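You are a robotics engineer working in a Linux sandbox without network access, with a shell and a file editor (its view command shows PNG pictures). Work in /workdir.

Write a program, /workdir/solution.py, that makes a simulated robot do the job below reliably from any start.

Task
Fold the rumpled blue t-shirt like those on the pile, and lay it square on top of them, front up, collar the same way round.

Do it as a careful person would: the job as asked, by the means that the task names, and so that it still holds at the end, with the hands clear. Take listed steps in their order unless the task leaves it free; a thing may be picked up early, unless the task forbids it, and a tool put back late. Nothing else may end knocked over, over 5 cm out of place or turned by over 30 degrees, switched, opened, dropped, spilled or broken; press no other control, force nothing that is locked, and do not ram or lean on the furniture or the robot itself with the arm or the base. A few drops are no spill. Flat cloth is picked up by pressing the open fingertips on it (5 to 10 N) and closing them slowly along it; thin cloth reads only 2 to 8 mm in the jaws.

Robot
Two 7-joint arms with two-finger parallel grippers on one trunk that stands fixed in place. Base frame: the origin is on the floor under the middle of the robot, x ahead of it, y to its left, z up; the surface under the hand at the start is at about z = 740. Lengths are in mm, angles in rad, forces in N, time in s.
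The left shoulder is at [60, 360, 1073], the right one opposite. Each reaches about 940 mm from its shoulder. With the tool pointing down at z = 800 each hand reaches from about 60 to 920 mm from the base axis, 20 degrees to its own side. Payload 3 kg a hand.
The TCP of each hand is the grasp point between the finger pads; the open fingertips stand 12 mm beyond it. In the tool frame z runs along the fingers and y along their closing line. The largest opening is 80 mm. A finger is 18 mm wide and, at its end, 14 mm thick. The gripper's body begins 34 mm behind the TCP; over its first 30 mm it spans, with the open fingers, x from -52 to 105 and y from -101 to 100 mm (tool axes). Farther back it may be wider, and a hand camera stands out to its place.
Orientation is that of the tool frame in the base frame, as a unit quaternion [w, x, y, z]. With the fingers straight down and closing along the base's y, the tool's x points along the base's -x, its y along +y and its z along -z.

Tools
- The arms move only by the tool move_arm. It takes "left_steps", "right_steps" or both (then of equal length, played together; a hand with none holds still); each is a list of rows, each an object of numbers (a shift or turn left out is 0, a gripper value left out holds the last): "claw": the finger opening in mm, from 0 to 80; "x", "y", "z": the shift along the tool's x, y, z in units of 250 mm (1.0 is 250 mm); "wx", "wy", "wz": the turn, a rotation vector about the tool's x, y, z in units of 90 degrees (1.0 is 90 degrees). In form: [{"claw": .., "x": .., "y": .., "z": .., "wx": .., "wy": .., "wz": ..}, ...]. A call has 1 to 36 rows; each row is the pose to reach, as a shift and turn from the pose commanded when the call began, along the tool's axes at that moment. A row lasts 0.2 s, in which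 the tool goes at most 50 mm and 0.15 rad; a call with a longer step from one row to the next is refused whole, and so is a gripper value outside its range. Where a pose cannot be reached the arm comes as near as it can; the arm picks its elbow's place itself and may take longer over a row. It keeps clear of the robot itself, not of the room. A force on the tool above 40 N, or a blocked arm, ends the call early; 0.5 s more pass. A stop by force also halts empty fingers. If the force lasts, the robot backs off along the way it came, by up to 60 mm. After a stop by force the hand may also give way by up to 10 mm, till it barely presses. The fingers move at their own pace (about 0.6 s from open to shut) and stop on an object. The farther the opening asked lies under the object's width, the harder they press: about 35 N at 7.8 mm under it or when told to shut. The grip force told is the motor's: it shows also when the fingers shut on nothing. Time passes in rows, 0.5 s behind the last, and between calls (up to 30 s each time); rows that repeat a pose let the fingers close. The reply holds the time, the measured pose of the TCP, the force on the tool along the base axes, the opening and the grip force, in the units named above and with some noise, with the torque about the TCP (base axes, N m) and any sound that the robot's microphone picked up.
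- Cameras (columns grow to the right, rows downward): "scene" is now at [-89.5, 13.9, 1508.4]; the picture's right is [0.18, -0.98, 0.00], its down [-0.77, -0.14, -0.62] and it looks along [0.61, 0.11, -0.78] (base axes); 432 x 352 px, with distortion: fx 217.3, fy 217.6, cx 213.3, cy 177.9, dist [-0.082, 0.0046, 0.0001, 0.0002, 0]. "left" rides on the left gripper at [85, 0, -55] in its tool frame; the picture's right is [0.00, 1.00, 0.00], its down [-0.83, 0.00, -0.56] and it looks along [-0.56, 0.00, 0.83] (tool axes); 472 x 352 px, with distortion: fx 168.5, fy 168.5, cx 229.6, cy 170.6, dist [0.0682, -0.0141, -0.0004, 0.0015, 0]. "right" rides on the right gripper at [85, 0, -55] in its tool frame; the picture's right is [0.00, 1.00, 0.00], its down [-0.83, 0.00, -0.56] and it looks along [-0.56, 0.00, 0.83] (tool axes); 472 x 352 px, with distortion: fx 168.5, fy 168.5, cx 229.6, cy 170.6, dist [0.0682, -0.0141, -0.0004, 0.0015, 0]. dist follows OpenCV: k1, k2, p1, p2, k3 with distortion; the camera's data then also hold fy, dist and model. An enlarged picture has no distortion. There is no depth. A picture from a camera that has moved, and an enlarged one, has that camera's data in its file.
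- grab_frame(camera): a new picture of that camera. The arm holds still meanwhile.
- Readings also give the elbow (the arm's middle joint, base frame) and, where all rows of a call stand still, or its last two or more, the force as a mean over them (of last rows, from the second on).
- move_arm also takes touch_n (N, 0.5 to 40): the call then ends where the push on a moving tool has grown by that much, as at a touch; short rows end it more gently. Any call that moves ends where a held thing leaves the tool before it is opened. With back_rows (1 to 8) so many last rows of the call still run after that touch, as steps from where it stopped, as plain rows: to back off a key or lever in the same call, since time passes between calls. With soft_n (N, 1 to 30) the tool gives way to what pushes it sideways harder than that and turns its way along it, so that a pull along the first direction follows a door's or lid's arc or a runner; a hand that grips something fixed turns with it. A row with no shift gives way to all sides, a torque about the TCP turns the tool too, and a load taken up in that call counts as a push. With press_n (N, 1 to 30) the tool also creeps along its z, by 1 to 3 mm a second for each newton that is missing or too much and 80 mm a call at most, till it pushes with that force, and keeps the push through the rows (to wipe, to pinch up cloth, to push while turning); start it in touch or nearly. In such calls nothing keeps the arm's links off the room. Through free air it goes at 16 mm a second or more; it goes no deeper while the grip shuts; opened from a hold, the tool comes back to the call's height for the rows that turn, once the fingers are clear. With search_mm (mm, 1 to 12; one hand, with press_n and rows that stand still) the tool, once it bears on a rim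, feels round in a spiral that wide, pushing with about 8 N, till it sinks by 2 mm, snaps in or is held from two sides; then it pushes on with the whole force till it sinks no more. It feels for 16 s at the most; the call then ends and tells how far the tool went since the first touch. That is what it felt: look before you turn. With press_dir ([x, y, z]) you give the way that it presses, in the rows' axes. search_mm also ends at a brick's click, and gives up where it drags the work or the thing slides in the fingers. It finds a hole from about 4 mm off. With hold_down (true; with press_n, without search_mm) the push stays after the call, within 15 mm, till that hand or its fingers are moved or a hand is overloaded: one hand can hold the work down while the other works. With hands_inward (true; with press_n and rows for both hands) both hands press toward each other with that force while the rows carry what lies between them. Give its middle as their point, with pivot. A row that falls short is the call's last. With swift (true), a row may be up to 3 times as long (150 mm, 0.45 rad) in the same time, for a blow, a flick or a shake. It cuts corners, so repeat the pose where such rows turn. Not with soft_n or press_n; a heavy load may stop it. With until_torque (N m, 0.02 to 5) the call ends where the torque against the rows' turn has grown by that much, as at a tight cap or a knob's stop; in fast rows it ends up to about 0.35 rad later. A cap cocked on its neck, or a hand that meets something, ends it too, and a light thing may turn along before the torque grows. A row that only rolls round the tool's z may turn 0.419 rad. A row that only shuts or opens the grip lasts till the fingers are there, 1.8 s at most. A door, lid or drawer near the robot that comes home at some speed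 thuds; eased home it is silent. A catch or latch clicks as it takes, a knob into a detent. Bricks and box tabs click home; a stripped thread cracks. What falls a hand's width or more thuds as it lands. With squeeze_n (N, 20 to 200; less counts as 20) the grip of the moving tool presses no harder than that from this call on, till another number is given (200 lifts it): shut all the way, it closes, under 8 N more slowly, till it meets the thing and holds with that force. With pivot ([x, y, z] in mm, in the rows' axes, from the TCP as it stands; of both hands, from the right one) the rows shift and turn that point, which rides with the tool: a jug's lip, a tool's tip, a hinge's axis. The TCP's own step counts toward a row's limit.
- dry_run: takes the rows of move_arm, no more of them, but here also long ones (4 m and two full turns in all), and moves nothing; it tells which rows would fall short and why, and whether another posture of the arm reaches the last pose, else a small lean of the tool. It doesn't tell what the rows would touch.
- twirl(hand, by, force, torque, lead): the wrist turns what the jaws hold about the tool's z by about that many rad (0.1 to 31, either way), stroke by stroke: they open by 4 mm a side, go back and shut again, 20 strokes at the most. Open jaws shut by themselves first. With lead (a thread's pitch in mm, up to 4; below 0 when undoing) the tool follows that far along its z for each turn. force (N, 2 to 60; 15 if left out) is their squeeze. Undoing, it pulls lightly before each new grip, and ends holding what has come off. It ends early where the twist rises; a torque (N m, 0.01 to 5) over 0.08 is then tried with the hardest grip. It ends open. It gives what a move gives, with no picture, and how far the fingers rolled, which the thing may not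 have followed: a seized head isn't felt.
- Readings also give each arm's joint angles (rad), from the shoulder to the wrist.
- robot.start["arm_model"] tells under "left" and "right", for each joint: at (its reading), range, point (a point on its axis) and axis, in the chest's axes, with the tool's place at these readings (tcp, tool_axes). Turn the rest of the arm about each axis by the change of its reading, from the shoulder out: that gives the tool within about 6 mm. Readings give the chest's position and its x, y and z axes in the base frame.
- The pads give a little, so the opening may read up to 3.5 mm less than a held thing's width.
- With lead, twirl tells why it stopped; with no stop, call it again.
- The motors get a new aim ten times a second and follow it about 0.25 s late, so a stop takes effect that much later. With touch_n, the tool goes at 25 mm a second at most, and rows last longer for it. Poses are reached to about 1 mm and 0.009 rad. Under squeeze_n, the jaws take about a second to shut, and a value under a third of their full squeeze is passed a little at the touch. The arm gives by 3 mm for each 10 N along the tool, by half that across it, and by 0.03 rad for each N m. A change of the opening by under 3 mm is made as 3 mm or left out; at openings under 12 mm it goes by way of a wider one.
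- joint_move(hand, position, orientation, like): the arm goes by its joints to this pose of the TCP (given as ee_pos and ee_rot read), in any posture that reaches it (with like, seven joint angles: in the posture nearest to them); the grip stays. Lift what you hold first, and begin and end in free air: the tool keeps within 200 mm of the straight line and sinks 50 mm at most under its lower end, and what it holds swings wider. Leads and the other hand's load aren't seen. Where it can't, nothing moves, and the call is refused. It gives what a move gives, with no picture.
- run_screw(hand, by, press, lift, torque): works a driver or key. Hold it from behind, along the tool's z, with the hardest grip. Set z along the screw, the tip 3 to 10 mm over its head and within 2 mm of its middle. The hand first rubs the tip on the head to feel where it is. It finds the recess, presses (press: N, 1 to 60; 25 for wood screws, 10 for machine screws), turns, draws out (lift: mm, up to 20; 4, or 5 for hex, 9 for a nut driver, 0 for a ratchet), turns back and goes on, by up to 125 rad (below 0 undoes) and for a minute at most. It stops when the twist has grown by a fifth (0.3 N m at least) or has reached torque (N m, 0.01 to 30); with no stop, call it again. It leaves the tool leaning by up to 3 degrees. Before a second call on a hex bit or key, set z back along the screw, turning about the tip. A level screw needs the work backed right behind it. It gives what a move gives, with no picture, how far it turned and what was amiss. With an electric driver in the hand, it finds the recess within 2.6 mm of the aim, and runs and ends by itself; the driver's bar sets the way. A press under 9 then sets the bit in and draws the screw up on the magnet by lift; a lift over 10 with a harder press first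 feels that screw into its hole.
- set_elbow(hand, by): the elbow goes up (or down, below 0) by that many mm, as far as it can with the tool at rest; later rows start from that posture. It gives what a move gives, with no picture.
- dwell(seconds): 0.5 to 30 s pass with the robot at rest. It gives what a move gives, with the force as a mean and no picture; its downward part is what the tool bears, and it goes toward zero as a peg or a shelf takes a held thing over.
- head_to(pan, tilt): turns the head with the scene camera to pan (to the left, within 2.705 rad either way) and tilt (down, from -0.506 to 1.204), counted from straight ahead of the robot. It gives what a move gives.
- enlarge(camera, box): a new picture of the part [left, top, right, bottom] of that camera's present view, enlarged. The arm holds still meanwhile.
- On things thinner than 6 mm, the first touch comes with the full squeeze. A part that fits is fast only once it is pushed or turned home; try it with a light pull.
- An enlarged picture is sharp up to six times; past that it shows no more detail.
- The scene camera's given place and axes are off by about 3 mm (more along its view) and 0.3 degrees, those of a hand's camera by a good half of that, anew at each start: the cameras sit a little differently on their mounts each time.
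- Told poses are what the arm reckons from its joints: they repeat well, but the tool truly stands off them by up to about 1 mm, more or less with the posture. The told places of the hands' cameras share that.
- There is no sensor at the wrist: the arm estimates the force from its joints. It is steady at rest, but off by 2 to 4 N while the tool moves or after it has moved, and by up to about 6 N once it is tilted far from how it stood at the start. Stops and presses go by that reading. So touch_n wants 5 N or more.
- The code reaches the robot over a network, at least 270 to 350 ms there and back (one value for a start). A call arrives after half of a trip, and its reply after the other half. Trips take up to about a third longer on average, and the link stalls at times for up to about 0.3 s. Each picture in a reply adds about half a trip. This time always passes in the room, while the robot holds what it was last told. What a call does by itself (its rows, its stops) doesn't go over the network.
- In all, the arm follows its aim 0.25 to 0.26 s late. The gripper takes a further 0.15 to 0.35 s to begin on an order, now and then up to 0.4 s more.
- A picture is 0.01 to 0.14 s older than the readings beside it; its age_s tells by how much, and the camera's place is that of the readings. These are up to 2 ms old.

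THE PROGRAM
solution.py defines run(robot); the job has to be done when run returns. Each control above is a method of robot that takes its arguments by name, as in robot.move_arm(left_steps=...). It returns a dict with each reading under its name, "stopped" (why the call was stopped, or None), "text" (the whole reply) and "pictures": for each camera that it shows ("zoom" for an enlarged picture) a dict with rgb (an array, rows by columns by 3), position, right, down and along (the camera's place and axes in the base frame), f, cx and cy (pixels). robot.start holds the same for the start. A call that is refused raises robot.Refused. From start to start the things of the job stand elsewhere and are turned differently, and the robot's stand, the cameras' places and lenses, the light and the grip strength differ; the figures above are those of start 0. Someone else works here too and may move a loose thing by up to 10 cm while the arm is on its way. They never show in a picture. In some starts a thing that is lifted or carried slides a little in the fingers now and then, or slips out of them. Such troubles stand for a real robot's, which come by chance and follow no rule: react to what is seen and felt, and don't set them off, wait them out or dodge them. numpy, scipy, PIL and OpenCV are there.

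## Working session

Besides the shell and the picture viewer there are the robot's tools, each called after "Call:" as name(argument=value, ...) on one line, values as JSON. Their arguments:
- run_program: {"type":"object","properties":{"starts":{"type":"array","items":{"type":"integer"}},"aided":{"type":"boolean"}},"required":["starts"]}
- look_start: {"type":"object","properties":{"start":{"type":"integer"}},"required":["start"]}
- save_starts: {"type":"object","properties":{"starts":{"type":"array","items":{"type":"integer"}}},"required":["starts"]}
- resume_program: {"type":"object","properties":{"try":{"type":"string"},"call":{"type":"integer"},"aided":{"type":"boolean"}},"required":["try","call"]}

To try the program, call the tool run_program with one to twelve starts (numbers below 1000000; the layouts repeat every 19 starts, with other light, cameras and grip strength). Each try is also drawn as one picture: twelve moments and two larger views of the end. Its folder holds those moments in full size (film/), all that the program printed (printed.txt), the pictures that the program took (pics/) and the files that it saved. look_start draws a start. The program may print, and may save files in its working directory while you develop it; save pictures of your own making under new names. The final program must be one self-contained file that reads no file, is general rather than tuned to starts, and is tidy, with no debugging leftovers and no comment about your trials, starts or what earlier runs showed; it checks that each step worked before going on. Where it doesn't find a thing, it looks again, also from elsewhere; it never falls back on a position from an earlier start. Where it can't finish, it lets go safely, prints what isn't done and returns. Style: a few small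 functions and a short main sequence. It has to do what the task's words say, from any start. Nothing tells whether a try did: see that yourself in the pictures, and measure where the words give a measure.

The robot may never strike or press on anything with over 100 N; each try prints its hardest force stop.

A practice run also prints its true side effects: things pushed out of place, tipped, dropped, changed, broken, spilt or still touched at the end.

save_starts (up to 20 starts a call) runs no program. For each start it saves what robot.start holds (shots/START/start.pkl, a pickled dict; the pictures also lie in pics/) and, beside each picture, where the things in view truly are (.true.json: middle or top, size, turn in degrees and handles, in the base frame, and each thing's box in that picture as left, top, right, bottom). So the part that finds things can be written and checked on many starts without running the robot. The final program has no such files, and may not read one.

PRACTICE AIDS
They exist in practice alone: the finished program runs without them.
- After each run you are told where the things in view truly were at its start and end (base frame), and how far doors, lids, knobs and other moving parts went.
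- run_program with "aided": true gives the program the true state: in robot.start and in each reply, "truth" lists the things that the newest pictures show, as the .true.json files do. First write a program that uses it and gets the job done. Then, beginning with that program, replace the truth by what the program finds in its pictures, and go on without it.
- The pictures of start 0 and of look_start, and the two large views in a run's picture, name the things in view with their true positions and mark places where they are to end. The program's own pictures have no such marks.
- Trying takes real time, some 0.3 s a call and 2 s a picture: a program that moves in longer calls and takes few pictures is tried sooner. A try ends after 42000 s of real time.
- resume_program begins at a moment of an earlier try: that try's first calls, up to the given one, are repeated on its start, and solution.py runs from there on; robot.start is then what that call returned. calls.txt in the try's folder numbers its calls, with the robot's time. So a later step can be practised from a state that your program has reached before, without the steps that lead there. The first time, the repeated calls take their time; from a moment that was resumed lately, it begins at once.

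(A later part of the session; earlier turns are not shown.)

View /workdir/tmp/all.png

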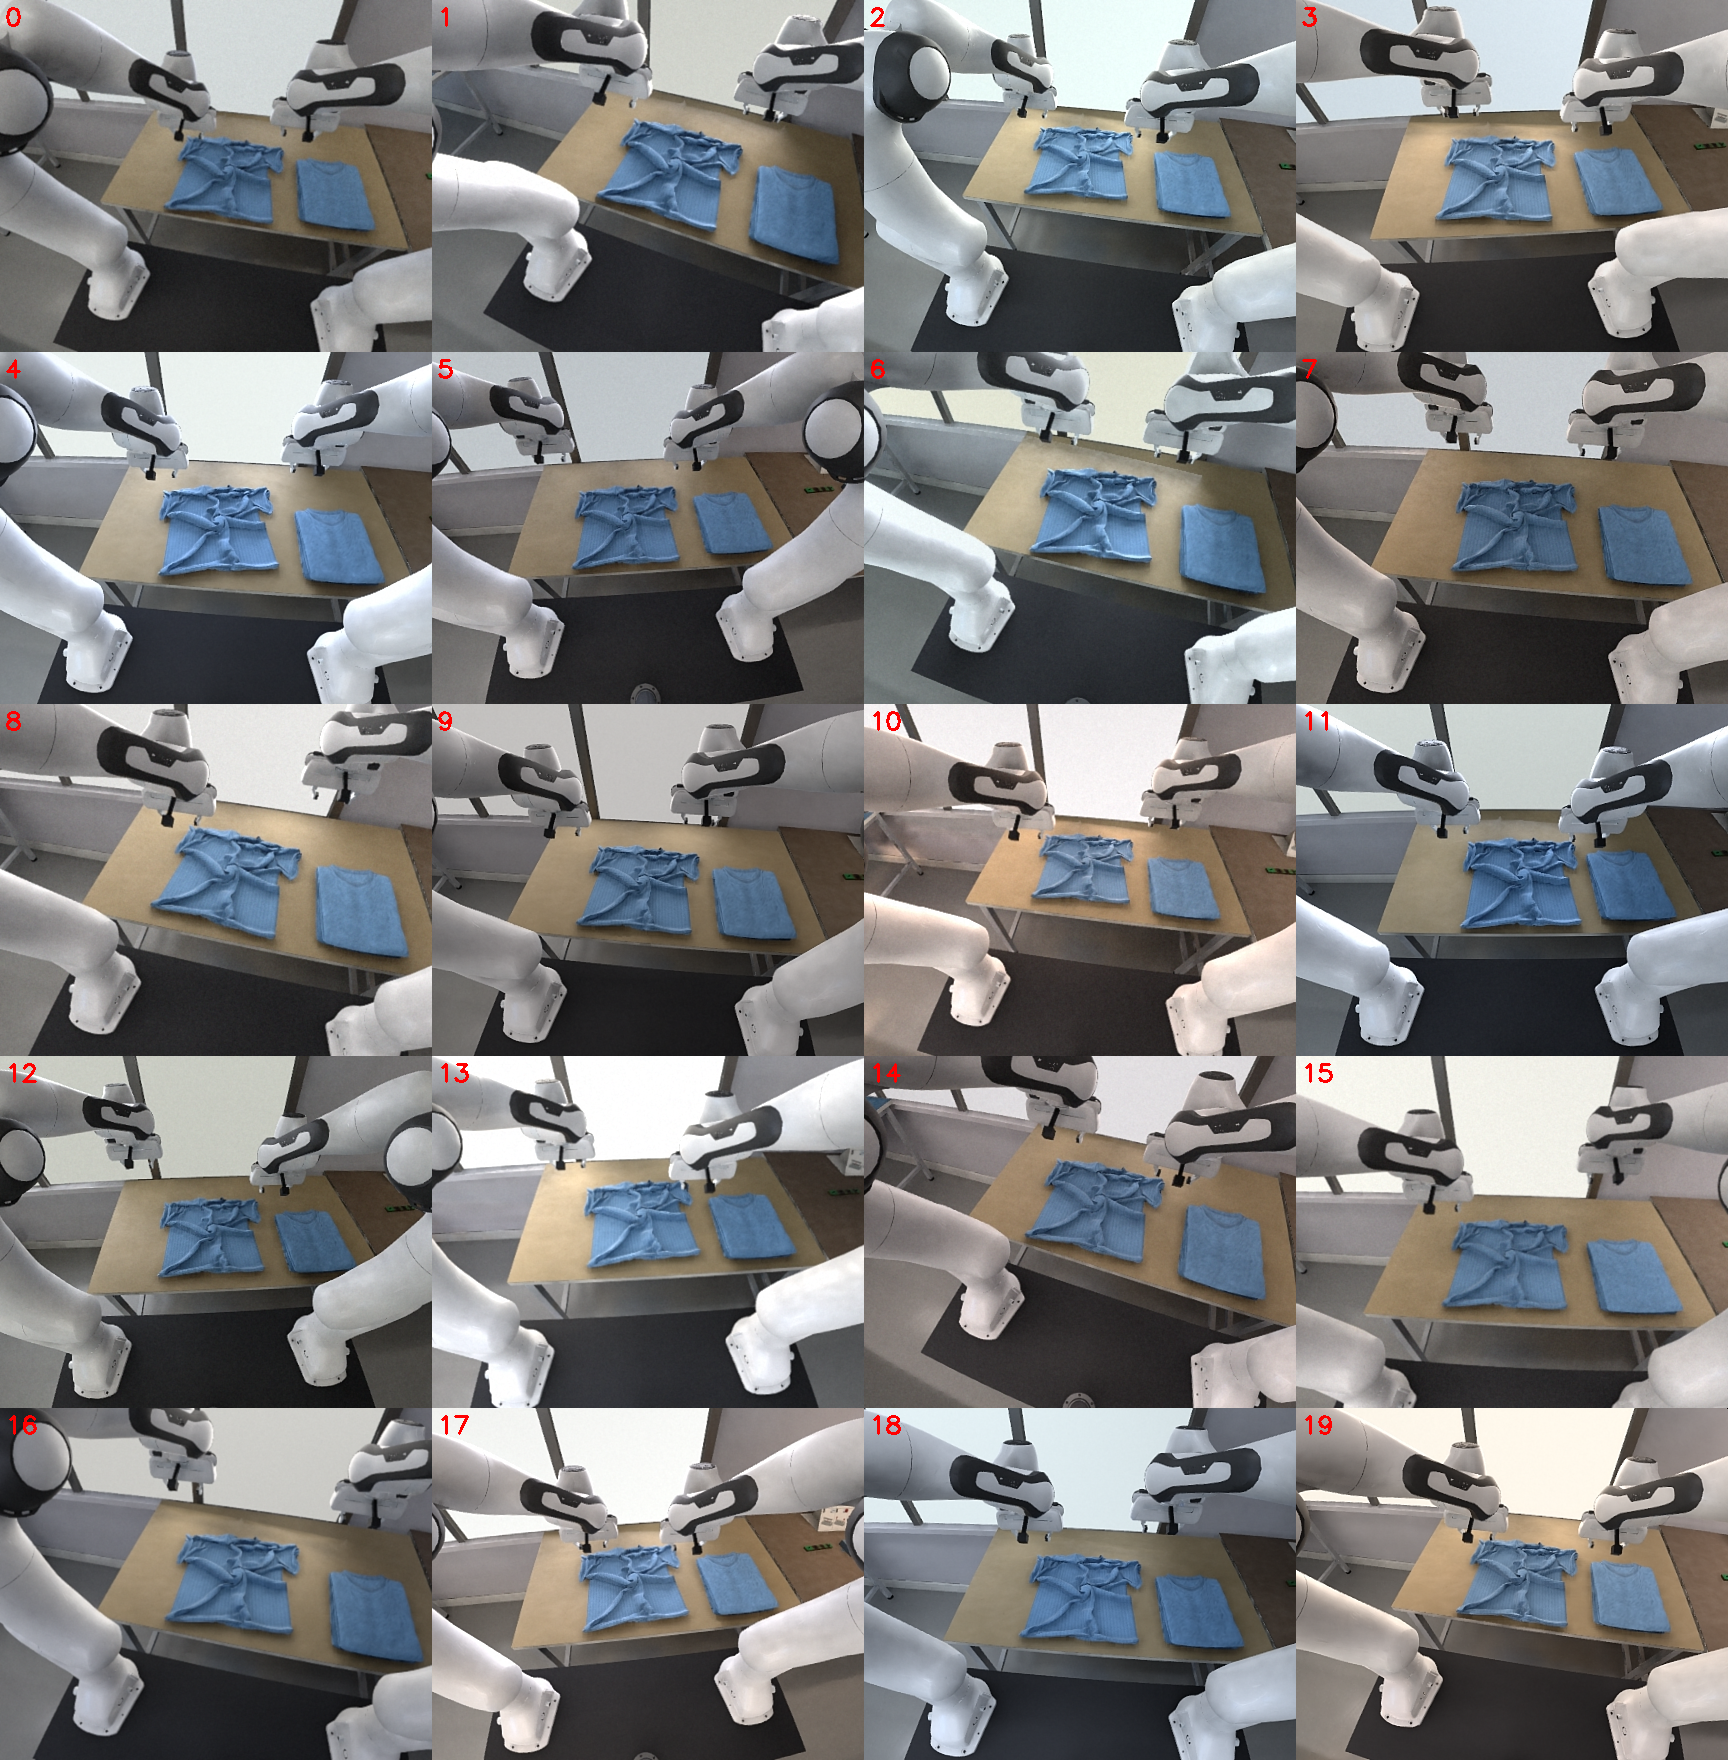

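```bash
cd /workdir; cat > lib.py <<'E'
import numpy as np, cv2, pickle, time
from scipy.spatial.transform import Rotation as Rot

HANDS = ("left", "right")
DOWN = np.diag([-1.0, 1.0, -1.0])

def project(pic, pts):
    d = np.asarray(pts, float) - np.asarray(pic["position"])
    z = np.maximum(d @ np.asarray(pic["along"]), 1e-3)
    x, y = d @ np.asarray(pic["right"]) / z, d @ np.asarray(pic["down"]) / z
    dist = pic.get("dist")
    if dist is not None:
        k1, k2, p1, p2, k3 = dist
        r2 = np.minimum(x * x + y * y, 4.0)
        g = 1 + k1 * r2 + k2 * r2 ** 2 + k3 * r2 ** 3
        x, y = x * g + 2 * p1 * x * y + p2 * (r2 + 2 * x * x), y * g + p1 * (r2 + 2 * y * y) + 2 * p2 * x * y
    return np.stack([pic["f"] * x + pic["cx"], pic.get("fy", pic["f"]) * y + pic["cy"]], -1)

def topview(pic, z=742, x0=150, x1=1150, y0=-750, y1=750, res=1.0, grid=False):
    xs = np.arange(x1, x0, -res); ys = np.arange(y1, y0, -res)
    X, Y = np.meshgrid(xs, ys, indexing="ij")
    uv = project(pic, np.stack([X, Y, np.full_like(X, z)], -1)).astype(np.float32)
    im = cv2.remap(pic["rgb"], uv[..., 0], uv[..., 1], cv2.INTER_CUBIC)
    if grid:
        im = im.copy()
        for x in range(int(np.ceil(x0 / 100)) * 100, int(x1), 100):
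            r = int((x1 - x) / res); im[r, ::4] = (255, 0, 0); cv2.putText(im, str(x), (2, r - 2), 0, 0.45, (255, 255, 0), 1)
        for y in range(int(np.ceil(y0 / 100)) * 100, int(y1), 100):
            c = int((y1 - y) / res)
            if c < im.shape[1]: im[::4, c] = (255, 0, 0); cv2.putText(im, str(y), (c + 2, 14), 0, 0.45, (255, 255, 0), 1)
    return im

def save(name, rgb):
    cv2.imwrite(name, np.ascontiguousarray(rgb[..., ::-1]))
E
cat > solution.py <<'E'
import numpy as np, pickle, time
def run(robot):
    print(robot.start.keys())
    print([a for a in dir(robot) if not a.startswith('_')])
    t=time.time()
    rows=[{"x":0,"y":0.12*i/ 6*6/4,"z":-0.02*i} for i in range(1,11)]
    rowsr=[{"x":0,"y":-0.12*i/ 4,"z":-0.02*i} for i in range(1,11)]
    r=robot.move_arm(left_steps=rows,right_steps=rowsr)
    print(r["text"]); print(r.keys(), r["pictures"].keys(), time.time()-t)
    out=[]
    for box in ([150,110,300,235],[280,140,400,240],[170,125,240,180],[225,125,295,180], [90,80,420,280]):
        t=time.time()
        r=robot.enlarge(camera="scene",box=box)
        print(r["text"], time.time()-t)
        p=r["pictures"]["zoom"]; print({k:(v if k!='rgb' else v.shape) for k,v in p.items()})
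        out.append(p)
    r=robot.dry_run(left_steps=[{"x":-2.0,"z":1.0}])
    print(r["text"]); print(r.keys())
    pickle.dump(out,open("zooms.pkl","wb"))
E
python3 - <<'E'
from lib import *
d=pickle.load(open('shots/0/start.pkl','rb'))
save('tmp/top.png',topview(d['pictures']['scene'],grid=True,res=1.25,x1=1250,y0=-900,y1=900))
E
```

```text
(no output)
```

Call:
run_program(starts=[0], aided=true)

```text
start 0: the program ran to its end; ended at 5 s after 7 calls; force stops 0; side effects: none; picture: runs/003_start0/film.png
truly, at the start (base frame, mm): blue t-shirt middle [578.0, 74.0, 751.0], its own corners (two of the hem, then the upper outer ends) [[332.0, 305.0, 742.0], [336.0, -136.0, 741.0], [716.0, -185.0, 762.0], [723.0, 306.0, 741.0]], the middle of its top edge [736.0, 60.0, 742.0], 56% lying open; folded blue t-shirt middle [524.0, -384.0, 769.0], turned -89.0 degrees; folded blue t-shirt middle [541.0, -379.0, 749.0], turned -91.0 degrees
truly, at the end (base frame, mm): blue t-shirt middle [578.0, 74.0, 751.0], its own corners (two of the hem, then the upper outer ends) [[332.0, 305.0, 742.0], [336.0, -136.0, 741.0], [716.0, -185.0, 762.0], [723.0, 306.0, 741.0]], the middle of its top edge [736.0, 60.0, 742.0], 56% lying open; folded blue t-shirt middle [524.0, -384.0, 769.0], turned -89.0 degrees; folded blue t-shirt middle [541.0, -379.0, 749.0], turned -91.0 degrees
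chest position: [0.1, -0.0, 1072.9]
chest axes: [[1.0, 0.0, 0.0001], [0.0, 1.0, 0.0], [-0.0001, 0.0, 1.0]]
head pan, tilt: [0.185, 0.895]
dict_keys(['stopped', 'text', 'clock', 'left_ee_pos', 'left_ee_rot', 'left_wrist_force', 'left_moment', 'left_opening', 'left_finger_force', 'left_joint angles', 'left_elbow', 'right_ee_pos', 'right_ee_rot', 'right_wrist_force', 'right_moment', 'right_opening', 'right_finger_force', 'right_joint angles', 'right_elbow', "left joints allow a turn about the tool's z of", "right joints allow a turn about the tool's z of", 'chest position', 'chest axes', 'head pan, tilt', 'truth', 'pictures']) dict_keys([]) 1.471893072128296
2.74 times; it has an f, cx and cy of its own 0.6045882701873779
{'position': array([ -89.6,   13.9, 1508.4]), 'right': array([ 0.1837, -0.983 ,  0.    ]), 'down': array([-0.7674, -0.1434, -0.6249]), 'along': array([ 0.6143,  0.1148, -0.7807]), 'f': 595.9, 'cx': 182.6, 'cy': 189.9, 'age_s': 0.019, 'rgb': (349, 432, 3)}
3.22 times; it has an f, cx and cy of its own 0.5215389728546143
{'position': array([ -89.5,   13.9, 1508.4]), 'right': array([ 0.1837, -0.983 ,  0.    ]), 'down': array([-0.7674, -0.1434, -0.6249]), 'along': array([ 0.6143,  0.1148, -0.7807]), 'f': 699.2, 'cx': -216.4, 'cy': 132.4, 'age_s': 0.034, 'rgb': (349, 432, 3)}
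6.13 times; it has an f, cx and cy of its own 0.5194821357727051
{'position': array([ -89.5,   13.9, 1508.4]), 'right': array([ 0.1837, -0.983 ,  0.    ]), 'down': array([-0.7674, -0.1434, -0.6249]), 'along': array([ 0.6143,  0.1148, -0.7807]), 'f': 1331.7, 'cx': 267.4, 'cy': 331.4, 'age_s': 0.043, 'rgb': (349, 432, 3)}
6.05 times; it has an f, cx and cy of its own 0.45295119285583496
{'position': array([ -89.5,   13.9, 1508.4]), 'right': array([ 0.1837, -0.983 ,  0.    ]), 'down': array([-0.7674, -0.1434, -0.6249]), 'along': array([ 0.6143,  0.1148, -0.7807]), 'f': 1315.1, 'cx': -70.8, 'cy': 331.0, 'age_s': 0.042, 'rgb': (349, 432, 3)}
1.20 times; it has an f, cx and cy of its own 0.5181436538696289
{'position': array([ -89.5,   13.9, 1508.4]), 'right': array([ 0.1837, -0.983 ,  0.    ]), 'down': array([-0.7674, -0.1434, -0.6249]), 'along': array([ 0.6143,  0.1148, -0.7807]), 'f': 260.3, 'cx': 155.1, 'cy': 171.7, 'age_s': 0.017, 'rgb': (349, 432, 3)}
left hand would fall short: row 1 (row 1: the arm is stretched; short by 150.0 mm and 0.0 rad; no clear posture reaches the last pose from here)
dict_keys(['stopped', 'text', 'left hand would fall short', 'truth', 'pictures'])
```

View /workdir/tmp/top.png

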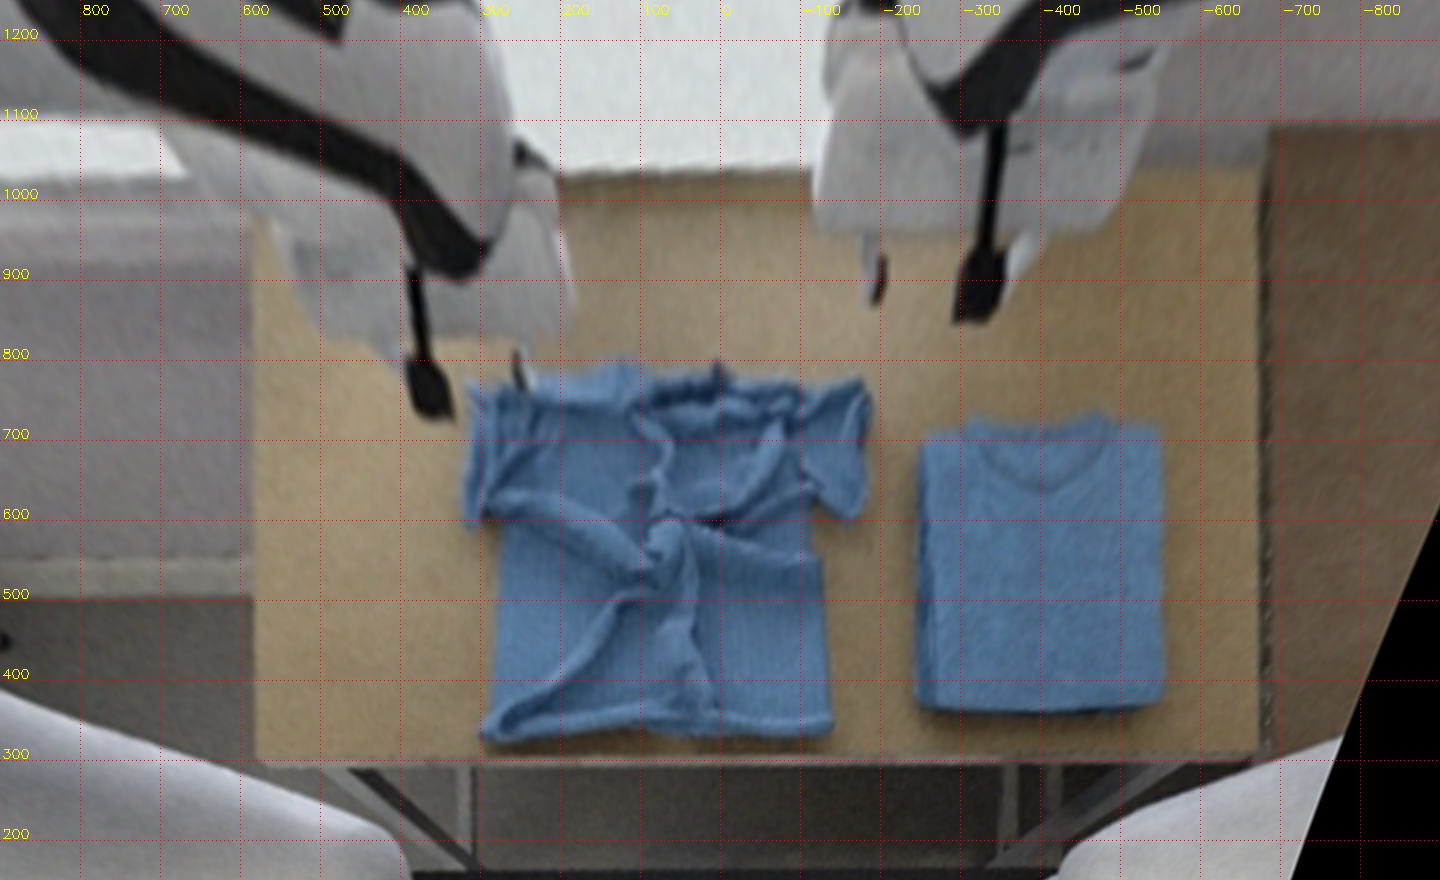

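```bash
cd /workdir; ls -R runs/003_start0; cat runs/003_start0/printed.txt | head -50; cat runs/003_start0/calls.txt; python3 - <<'E'
from lib import *
z=pickle.load(open('runs/003_start0/zooms.pkl','rb'))
m=np.vstack([np.hstack([z[0]['rgb'],z[1]['rgb']]),np.hstack([z[2]['rgb'],z[3]['rgb']])])
save('tmp/z.png',cv2.resize(m,None,fx=1.8,fy=1.8,interpolation=cv2.INTER_CUBIC))
E
```

```text
runs/003_start0:
calls.txt
film
film.png
pics
printed.txt
solution.py
zooms.pkl

runs/003_start0/film:
00_0s.png
01_0s.png
02_0s.png
03_5s.png
04_5s.png
05_5s.png
06_5s.png
07_5s.png
08_5s.png
09_5s.png
10_5s.png
11_5s.png

runs/003_start0/pics:
000_left.json
000_left.png
000_right.json
000_right.png
000_scene.json
000_scene.png
002_zoom.json
002_zoom.png
003_zoom.json
003_zoom.png
004_zoom.json
004_zoom.png
005_zoom.json
005_zoom.png
006_zoom.json
006_zoom.png
dict_keys(['stopped', 'text', 'clock', 'left_ee_pos', 'left_ee_rot', 'left_wrist_force', 'left_moment', 'left_opening', 'left_finger_force', 'left_joint angles', 'left_elbow', 'right_ee_pos', 'right_ee_rot', 'right_wrist_force', 'right_moment', 'right_opening', 'right_finger_force', 'right_joint angles', 'right_elbow', 'chest position', 'chest axes', 'head pan, tilt', 'truth', 'pictures', 'arm_model'])
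['Refused', 'start']
clock: 2.7
left_ee_pos: [499.1, 292.8, 1043.1]
left_ee_rot: [0.0, 0.0, 1.0, 0.0]
left_wrist_force: [2.7, -2.7, -0.8]
left_moment: [0.29, 0.14, -0.11]
left_opening: 79.9
left_finger_force: 0.0
left_joint angles: [0.141, -0.276, 0.01, 2.449, 0.003, 0.969, 0.148]
left_elbow: [52.9, 360.0, 1399.9]
right_ee_pos: [502.1, -233.9, 1097.2]
right_ee_rot: [0.001, 0.0, 1.0, -0.001]
right_wrist_force: [1.0, 0.3, -1.8]
right_moment: [-0.07, 0.09, -0.15]
right_opening: 79.9
right_finger_force: 0.0
right_joint angles: [0.26, -0.284, 0.017, 2.313, 0.003, 1.112, 0.274]
right_elbow: [51.0, -361.1, 1398.9]
left joints allow a turn about the tool's z of: [4.538, -1.92]
right joints allow a turn about the tool's z of: [1.92, -4.014]
chest position: [0.1, -0.0, 1072.9]
chest axes: [[1.0, 0.0, 0.0001], [0.0, 1.0, 0.0], [-0.0001, 0.0, 1.0]]
head pan, tilt: [0.185, 0.895]
dict_keys(['stopped', 'text', 'clock', 'left_ee_pos', 'left_ee_rot', 'left_wrist_force', 'left_moment', 'left_opening', 'left_finger_force', 'left_joint angles', 'left_elbow', 'right_ee_pos', 'right_ee_rot', 'right_wrist_force', 'right_moment', 'right_opening', 'right_finger_force', 'right_joint angles', 'right_elbow', "left joints allow a turn about the tool's z of", "right joints allow a turn about the tool's z of", 'chest position', 'chest axes', 'head pan, tilt', 'truth', 'pictures']) dict_keys([]) 1.471893072128296
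2.74 times; it has an f, cx and cy of its own 0.6045882701873779
{'position': array([ -89.6,   13.9, 1508.4]), 'right': array([ 0.1837, -0.983 ,  0.    ]), 'down': array([-0.7674, -0.1434, -0.6249]), 'along': array([ 0.6143,  0.1148, -0.7807]), 'f': 595.9, 'cx': 182.6, 'cy': 189.9, 'age_s': 0.019, 'rgb': (349, 432, 3)}
3.22 times; it has an f, cx and cy of its own 0.5215389728546143
{'position': array([ -89.5,   13.9, 1508.4]), 'right': array([ 0.1837, -0.983 ,  0.    ]), 'down': array([-0.7674, -0.1434, -0.6249]), 'along': array([ 0.6143,  0.1148, -0.7807]), 'f': 699.2, 'cx': -216.4, 'cy': 132.4, 'age_s': 0.034, 'rgb': (349, 432, 3)}
6.13 times; it has an f, cx and cy of its own 0.5194821357727051
{'position': array([ -89.5,   13.9, 1508.4]), 'right': array([ 0.1837, -0.983 ,  0.    ]), 'down': array([-0.7674, -0.1434, -0.6249]), 'along': array([ 0.6143,  0.1148, -0.7807]), 'f': 1331.7, 'cx': 267.4, 'cy': 331.4, 'age_s': 0.043, 'rgb': (349, 432, 3)}
6.05 times; it has an f, cx and cy of its own 0.45295119285583496
{'position': array([ -89.5,   13.9, 1508.4]), 'right': array([ 0.1837, -0.983 ,  0.    ]), 'down': array([-0.7674, -0.1434, -0.6249]), 'along': array([ 0.6143,  0.1148, -0.7807]), 'f': 1315.1, 'cx': -70.8, 'cy': 331.0, 'age_s': 0.042, 'rgb': (349, 432, 3)}
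1.20 times; it has an f, cx and cy of its own 0.5181436538696289
{'position': array([ -89.5,   13.9, 1508.4]), 'right': array([ 0.1837, -0.983 ,  0.    ]), 'down': array([-0.7674, -0.1434, -0.6249]), 'along': array([ 0.6143,  0.1148, -0.7807]), 'f': 260.3, 'cx': 155.1, 'cy': 171.7, 'age_s': 0.017, 'rgb': (349, 432, 3)}
left hand would fall short: row 1 (row 1: the arm is stretched; short by 150.0 mm and 0.0 rad; no clear posture reaches the last pose from here)
dict_keys(['stopped', 'text', 'left hand would fall short', 'truth', 'pictures'])
1 2.7 s move_arm
2 3.0 s enlarge
3 3.4 s enlarge
4 3.9 s enlarge
5 4.3 s enlarge
6 4.8 s enlarge
7 5.2 s dry_run
```

View /workdir/tmp/z.png

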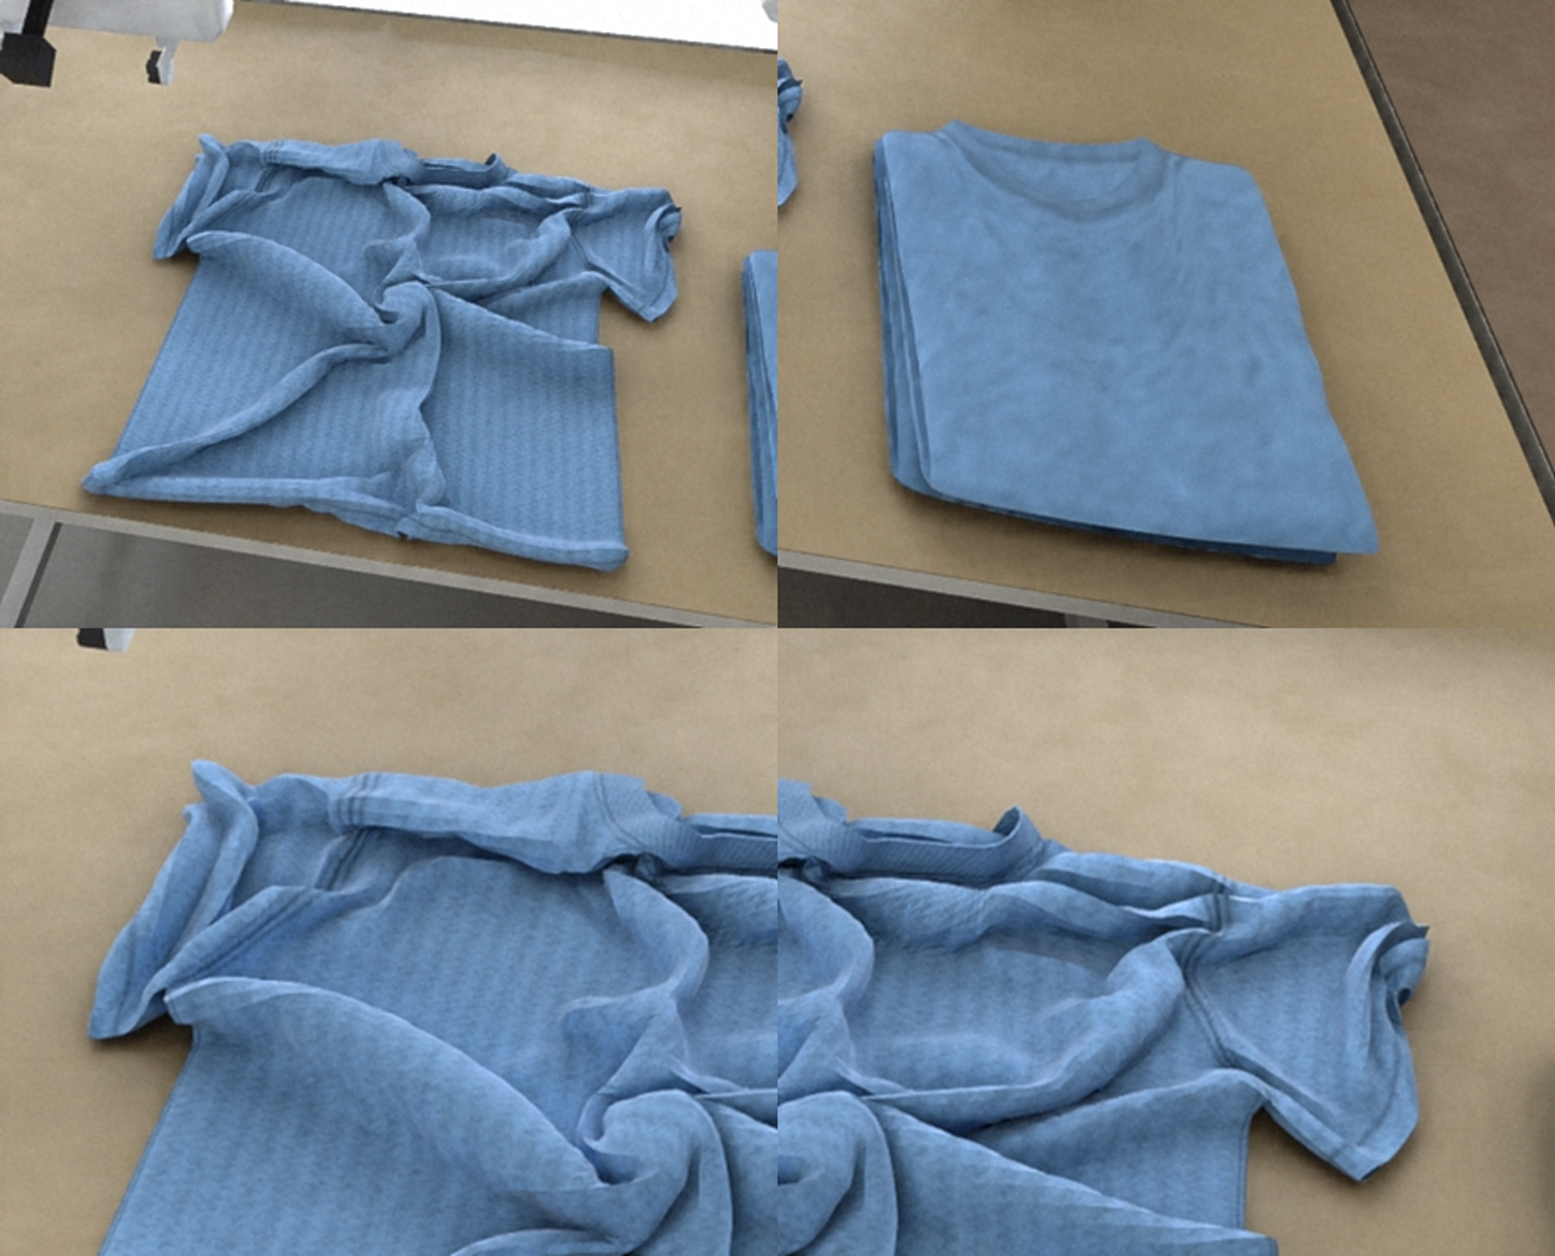

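View /workdir/runs/003_start0/film.png

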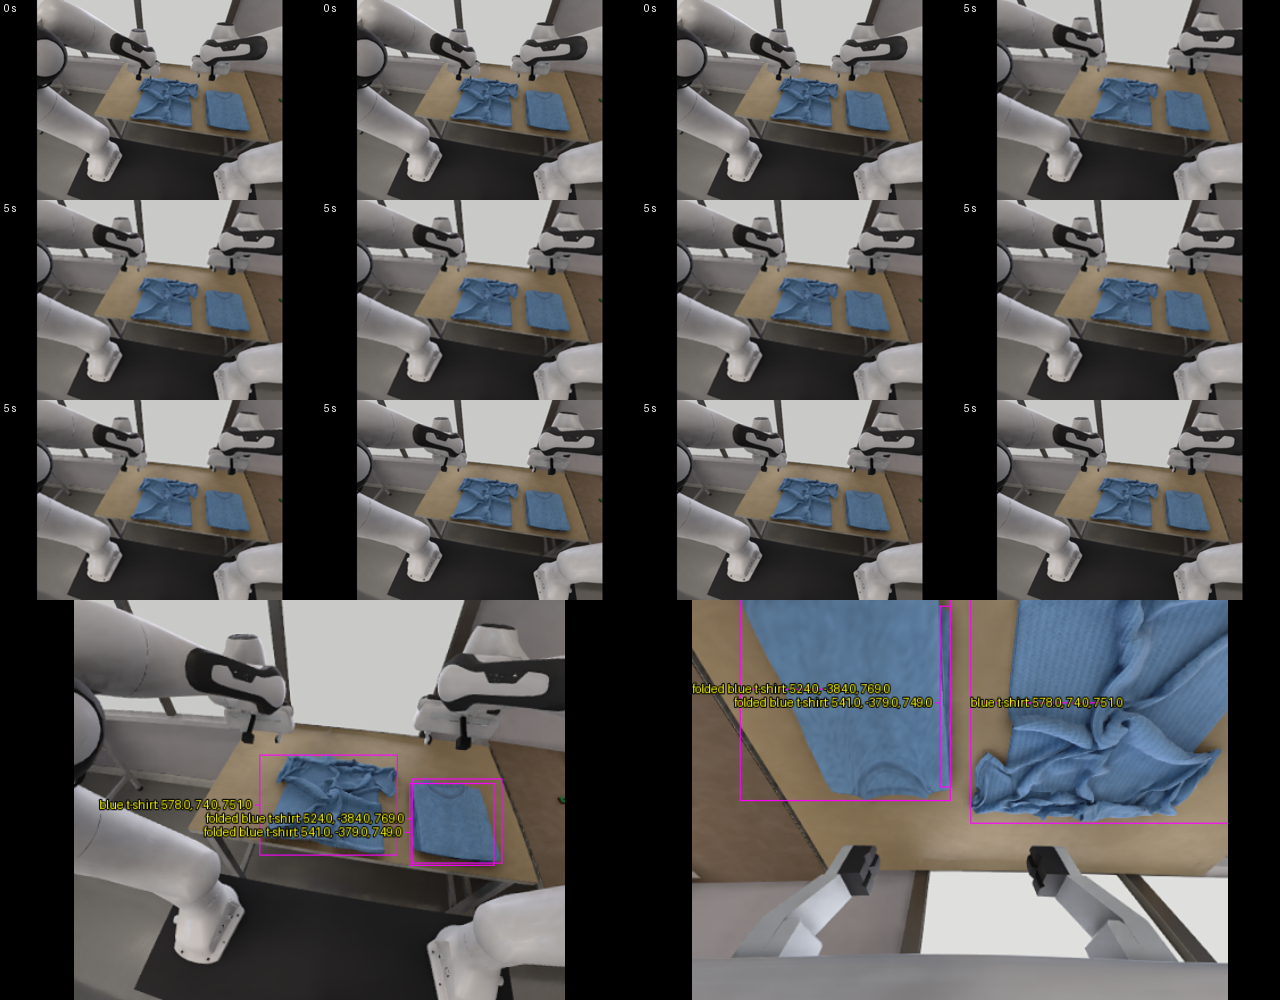

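```bash
cd /workdir; cat >> lib.py <<'E'

def tool(yaw=0.0, lean=(0.0, 0.0)):
    """yaw (deg) about vertical; lean: horizontal vector, direction in which the fingers point, length in degrees"""
    R = Rot.from_euler("z", yaw, degrees=True).as_matrix() @ DOWN
    return Rot.from_rotvec(np.radians([lean[1], -lean[0], 0.0])).as_matrix() @ R

class Bot:
    def __init__(s, robot):
        s.r = robot; s.last = robot.start; s.n = 0; s.t0 = time.time()
        s.cmd = {}
        s.sync()
    def meas(s, h):
        w, x, y, z = s.last[h + "_ee_rot"]
        return np.array(s.last[h + "_ee_pos"], float), Rot.from_quat([x, y, z, w]).as_matrix()
    def sync(s):
        for h in HANDS: s.cmd[h] = s.meas(h)
    def rows(s, h, poses):
        p0, R0 = s.cmd[h]; out = []
        for p, R, c in poses:
            d = R0.T @ (np.asarray(p) - p0) / 250; w = Rot.from_matrix(R0.T @ R).as_rotvec() / (np.pi / 2)
            row = dict(zip(("x", "y", "z", "wx", "wy", "wz"), map(float, (*d, *w))))
            if c is not None: row["claw"] = float(c)
            out.append(row)
        return out
    def play(s, tracks, quiet=False, **kw):
        n = len(next(iter(tracks.values())))
        for i in range(0, n, 36):
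            s.last = s.r.move_arm(**{h + "_steps": s.rows(h, t[i:i + 36]) for h, t in tracks.items()}, **kw)
            s.sync()
            err = {h: np.round(s.cmd[h][0] - t[min(i + 35, n - 1)][0], 1).tolist() for h, t in tracks.items()}
            if not quiet:
                L = s.last
                print(f"t={L['clock']:.1f} real={time.time()-s.t0:.0f} stop={L['stopped']}", *[f"{h[0]}:{L[h+'_ee_pos']} e{err[h]} F{L[h+'_wrist_force']} o{L[h+'_opening']}" for h in tracks], flush=True)
            if s.last["stopped"]: break
        return s.last
    def go(s, ways, step=45.0, turn=0.14, hold=0, **kw):
        """ways: hand -> list of (p, R or None, claw or None); all of one length"""
        cur = {h: s.cmd[h] for h in ways}; tracks = {h: [] for h in ways}
        for k in range(len(next(iter(ways.values())))):
            seg = {}
            for h in ways:
                p, R, c = ways[h][k]; p0, R0 = cur[h]
                p = p0 if p is None else np.asarray(p, float); R = R0 if R is None else R
                seg[h] = (p0, R0, p, Rot.from_matrix(R0.T @ R).as_rotvec(), c); cur[h] = (p, R)
            n = max(1, *[int(np.ceil(max(np.linalg.norm(g[2] - g[0]) / step, np.linalg.norm(g[3]) / turn))) for g in seg.values()])
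            for h, (p0, R0, p, w, c) in seg.items():
                for i in range(1, n + 1):
                    tracks[h].append((p0 + (p - p0) * i / n, R0 @ Rot.from_rotvec(w * i / n).as_matrix(), c))
        for h in tracks: tracks[h] += [tracks[h][-1]] * hold
        return s.play(tracks, **kw)
    def zoom(s, pts, name=None, cam="scene"):
        if not hasattr(s, "scene"): s.scene = s.r.start.get("pictures", {}).get("scene") or s.r.grab_frame(camera="scene")["pictures"]["scene"]
        uv = project(s.scene, pts); H, W = s.scene["rgb"].shape[:2]
        lo, hi = np.maximum(uv.min(0), 0), np.minimum(uv.max(0), [W, H])
        r = s.r.enlarge(camera=cam, box=[int(lo[0]), int(lo[1]), int(hi[0]), int(hi[1])])
        p = r["pictures"]["zoom"]
        if name: pickle.dump(p, open(name + ".pkl", "wb"))
        if "truth" in r: print("truth", [t for t in r["truth"] if t["name"] == "blue t-shirt"] if isinstance(r["truth"], list) else r["truth"])
        return p
    def shot(s, cam="scene", name=None):
        r = s.r.grab_frame(camera=cam); p = r["pictures"][cam]
        if cam == "scene": s.scene = p
        if name: pickle.dump(p, open(name + ".pkl", "wb"))
        return p

def box(x0, x1, y0, y1, z0=740, z1=740):
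    return np.array([[x, y, z] for x in (x0, x1) for y in (y0, y1) for z in (z0, z1)], float)
E
cat > mk.sh <<'E'
#!/bin/bash
# build solution.py from lib.py and an experiment
cat /workdir/lib.py "$@" > /workdir/solution.py
E
chmod +x mk.sh; mkdir -p ex; cat > ex/e1.py <<'E'

def run(robot):
    b = Bot(robot)
    RL, RR = tool(-90), tool(90)
    gl, gr = np.array([725., 225, 0]), np.array([725., -85, 0])
    up = lambda p, z: np.array([p[0], p[1], z])
    b.go({"left": [(up(gl, 900), RL, 80), (up(gl, 790), RL, 80)], "right": [(up(gr, 900), RR, 80), (up(gr, 790), RR, 80)]})
    b.shot("left"); b.shot("right")
    for h, g in (("left", gl), ("right", gr)):
        r = b.go({h: [(up(g, 740), None, None)]}, step=5, touch_n=6)
        print(r["text"])
    r = b.play({h: [(*b.cmd[h], c) for c in np.linspace(80, 0, 12)] + [(*b.cmd[h], 0)] * 3 for h in HANDS}, press_n=7)
    print(r["text"])
    b.shot("left"); b.shot("right")
    b.go({"left": [(up(gl, 850), None, None)], "right": [(up(gr, 850), None, None)]}, step=25)
    b.zoom(box(300, 900, -250, 400, 740, 850))
    b.go({"left": [([550, 260, 1150], None, None), ([500, 270, 1400], None, None)], "right": [([550, -110, 1150], None, None), ([500, -120, 1400], None, None)]}, step=35, hold=3)
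    b.shot(); b.shot("left"); b.shot("right")
    b.zoom(box(400, 600, -250, 400, 740, 1400))
E
./mk.sh ex/e1.py
```

```text
(no output)
```

Call:
run_program(starts=[0], aided=true)

```text
start 0: the program ran to its end; ended at 29 s after 15 calls; force stops 0; side effects: ln tee is still touched; picture: runs/004_start0/film.png
truly, at the start (base frame, mm): blue t-shirt middle [578.0, 74.0, 751.0], its own corners (two of the hem, then the upper outer ends) [[332.0, 305.0, 742.0], [336.0, -136.0, 741.0], [716.0, -185.0, 762.0], [723.0, 306.0, 741.0]], the middle of its top edge [736.0, 60.0, 742.0], 56% lying open; folded blue t-shirt middle [524.0, -384.0, 769.0], turned -89.0 degrees; folded blue t-shirt middle [541.0, -379.0, 749.0], turned -91.0 degrees
truly, at the end (base frame, mm): blue t-shirt middle [495.0, 79.0, 1217.0], its own corners (two of the hem, then the upper outer ends) [[476.0, 310.0, 876.0], [475.0, -151.0, 874.0], [512.0, -184.0, 1294.0], [515.0, 333.0, 1300.0]], the middle of its top edge [521.0, 65.0, 1343.0], 10% lying open
]
right joints allow a turn about the tool's z of: [3.665, -2.793]
chest position: [-0.0, -0.0, 1072.9]
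chest axes: [[1.0, 0.0, 0.0001], [0.0, 1.0, 0.0], [-0.0001, 0.0, 1.0]]
head pan, tilt: [0.185, 0.895]
stopped in row 10 (right hand): the force on the tool changed by as much as was asked; the commanded pose now lies on the row's line, as far along as the tool got
t=19.3 real=131 stop=None l:[725.0, 225.0, 755.1] e[0.1, -0.4, -0.9] F[0.2, -2.0, 6.3] o7.5 r:[725.1, -84.3, 754.8] e[0.2, 0.2, 0.0] F[-1.3, 0.3, 6.6] o8.5
clock: 19.3
left_ee_pos: [725.0, 225.0, 755.1]
left_ee_rot: [-0.005, 0.708, 0.706, -0.001]
left_wrist_force: [0.2, -2.0, 6.3]
left_mean force: [-0.15, -1.92, 6.76]
left_moment: [0.16, 0.35, 0.06]
left_opening: 7.5
left_finger_force: 6.0
left_joint angles: [0.077, 0.866, 0.138, 1.625, -0.175, 0.672, -1.267]
left_elbow: [352.0, 326.1, 1215.1]
right_ee_pos: [725.1, -84.3, 754.8]
right_ee_rot: [0.001, 0.708, -0.706, -0.004]
right_wrist_force: [-1.3, 0.3, 6.6]
right_mean force: [-1.56, -0.04, 6.74]
right_moment: [-0.1, 0.1, -0.09]
right_opening: 8.5
right_finger_force: 8.3
right_joint angles: [0.251, 0.986, 0.178, 1.398, -0.201, 0.78, -1.08]
right_elbow: [354.9, -269.2, 1180.0]
left joints allow a turn about the tool's z of: [2.793, -3.84]
right joints allow a turn about the tool's z of: [3.665, -2.793]
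chest position: [-0.2, -0.0, 1072.9]
chest axes: [[1.0, 0.0, 0.0003], [0.0, 1.0, 0.0], [-0.0003, 0.0, 1.0]]
head pan, tilt: [0.185, 0.895]
t=21.8 real=161 stop=None l:[723.8, 225.8, 845.6] e[-1.2, 0.8, -4.4] F[1.7, 0.5, -1.4] o7.1 r:[724.0, -85.9, 846.3] e[-1.0, -0.9, -3.7] F[1.3, -0.1, -1.5] o8.2
truth [{'name': 'blue t-shirt', 'centre': [596.0, 74.0, 774.0], 'corners': [[319.0, 296.0, 764.0], [333.0, -138.0, 754.0], [764.0, -175.0, 763.0], [771.0, 286.0, 810.0]], 'top_z': 871.0, 'own_corners': [[332.0, 305.0, 742.0], [336.0, -136.0, 741.0], [764.0, -175.0, 763.0], [749.0, 287.0, 754.0]], 'lies_open': 0.55, 'neck': [759.0, 53.0, 762.0]}]
t=27.4 real=223 stop=None l:[497.7, 270.0, 1399.2] e[-2.3, 0.0, -0.8] F[0.7, -2.4, -1.3] o7.1 r:[497.7, -118.9, 1398.7] e[-2.3, 1.1, -1.3] F[1.3, 0.2, -1.2] o8.2
truth [{'name': 'blue t-shirt', 'centre': [495.0, 79.0, 1217.0], 'corners': [[436.0, 323.0, 1297.0], [468.0, -170.0, 1278.0], [536.0, -173.0, 1364.0], [538.0, 333.0, 1358.0]], 'top_z': 1424.0, 'own_corners': [[476.0, 309.0, 876.0], [480.0, -153.0, 874.0], [512.0, -185.0, 1294.0], [514.0, 333.0, 1300.0]], 'lies_open': 0.1, 'neck': [521.0, 65.0, 1343.0]}]
```

```bash
cd /workdir; grep -E "^t=" runs/004_start0/printed.txt; cat > sheet.py <<'E'
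import sys,glob,cv2,numpy as np,os
# sheet.py run [pattern] [cols] [scale]
run=glob.glob(f'/workdir/runs/{sys.argv[1]}*')[0]
sel=sys.argv[2] if len(sys.argv)>2 else ''
cols=int(sys.argv[3]) if len(sys.argv)>3 else 3
sc=float(sys.argv[4]) if len(sys.argv)>4 else 1.0
fs=[f for f in sorted(glob.glob(run+'/pics/*.png')) if not os.path.basename(f).startswith('000')]
if sel and sel!='all':
    import re
    fs=[f for f in fs if re.search(sel,os.path.basename(f))]
ims=[]
for f in fs:
    im=cv2.imread(f); c=np.zeros((352,472,3),np.uint8); c[:im.shape[0],:im.shape[1]]=im[:352,:472]
    c=cv2.resize(c,None,fx=sc,fy=sc,interpolation=cv2.INTER_CUBIC)
    cv2.putText(c,os.path.basename(f)[:-4],(4,16),0,0.55,(0,255,255),2); ims.append(c)
while len(ims)%cols: ims.append(np.zeros_like(ims[0]))
cv2.imwrite('/workdir/tmp/sheet.png',np.vstack([np.hstack(ims[i:i+cols]) for i in range(0,len(ims),cols)]))
E
python3 sheet.py 004
```

```text
t=3.8 real=2 stop=None l:[724.9, 225.1, 789.8] e[-0.1, 0.1, -0.2] F[0.7, -1.2, 1.5] o79.9 r:[725.0, -84.1, 789.3] e[0.0, 0.9, -0.7] F[1.6, -3.1, 0.3] o79.9
t=7.4 real=12 stop=stopped in row 9 (left hand): the force on the tool changed by as much as was asked; the commanded pose now lies on the row's line, as far along as the tool got l:[725.1, 225.3, 755.6] e[0.1, 0.3, 15.6] F[1.3, -1.0, 3.8] o79.9
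t=10.1 real=28 stop=stopped in row 10 (right hand): the force on the tool changed by as much as was asked; the commanded pose now lies on the row's line, as far along as the tool got r:[724.9, -84.5, 754.8] e[-0.1, 0.5, 14.8] F[-0.8, -2.0, 2.6] o79.9
t=19.3 real=131 stop=None l:[725.0, 225.0, 755.1] e[0.1, -0.4, -0.9] F[0.2, -2.0, 6.3] o7.5 r:[725.1, -84.3, 754.8] e[0.2, 0.2, 0.0] F[-1.3, 0.3, 6.6] o8.5
t=21.8 real=161 stop=None l:[723.8, 225.8, 845.6] e[-1.2, 0.8, -4.4] F[1.7, 0.5, -1.4] o7.1 r:[724.0, -85.9, 846.3] e[-1.0, -0.9, -3.7] F[1.3, -0.1, -1.5] o8.2
t=27.4 real=223 stop=None l:[497.7, 270.0, 1399.2] e[-2.3, 0.0, -0.8] F[0.7, -2.4, -1.3] o7.1 r:[497.7, -118.9, 1398.7] e[-2.3, 1.1, -1.3] F[1.3, 0.2, -1.2] o8.2
```

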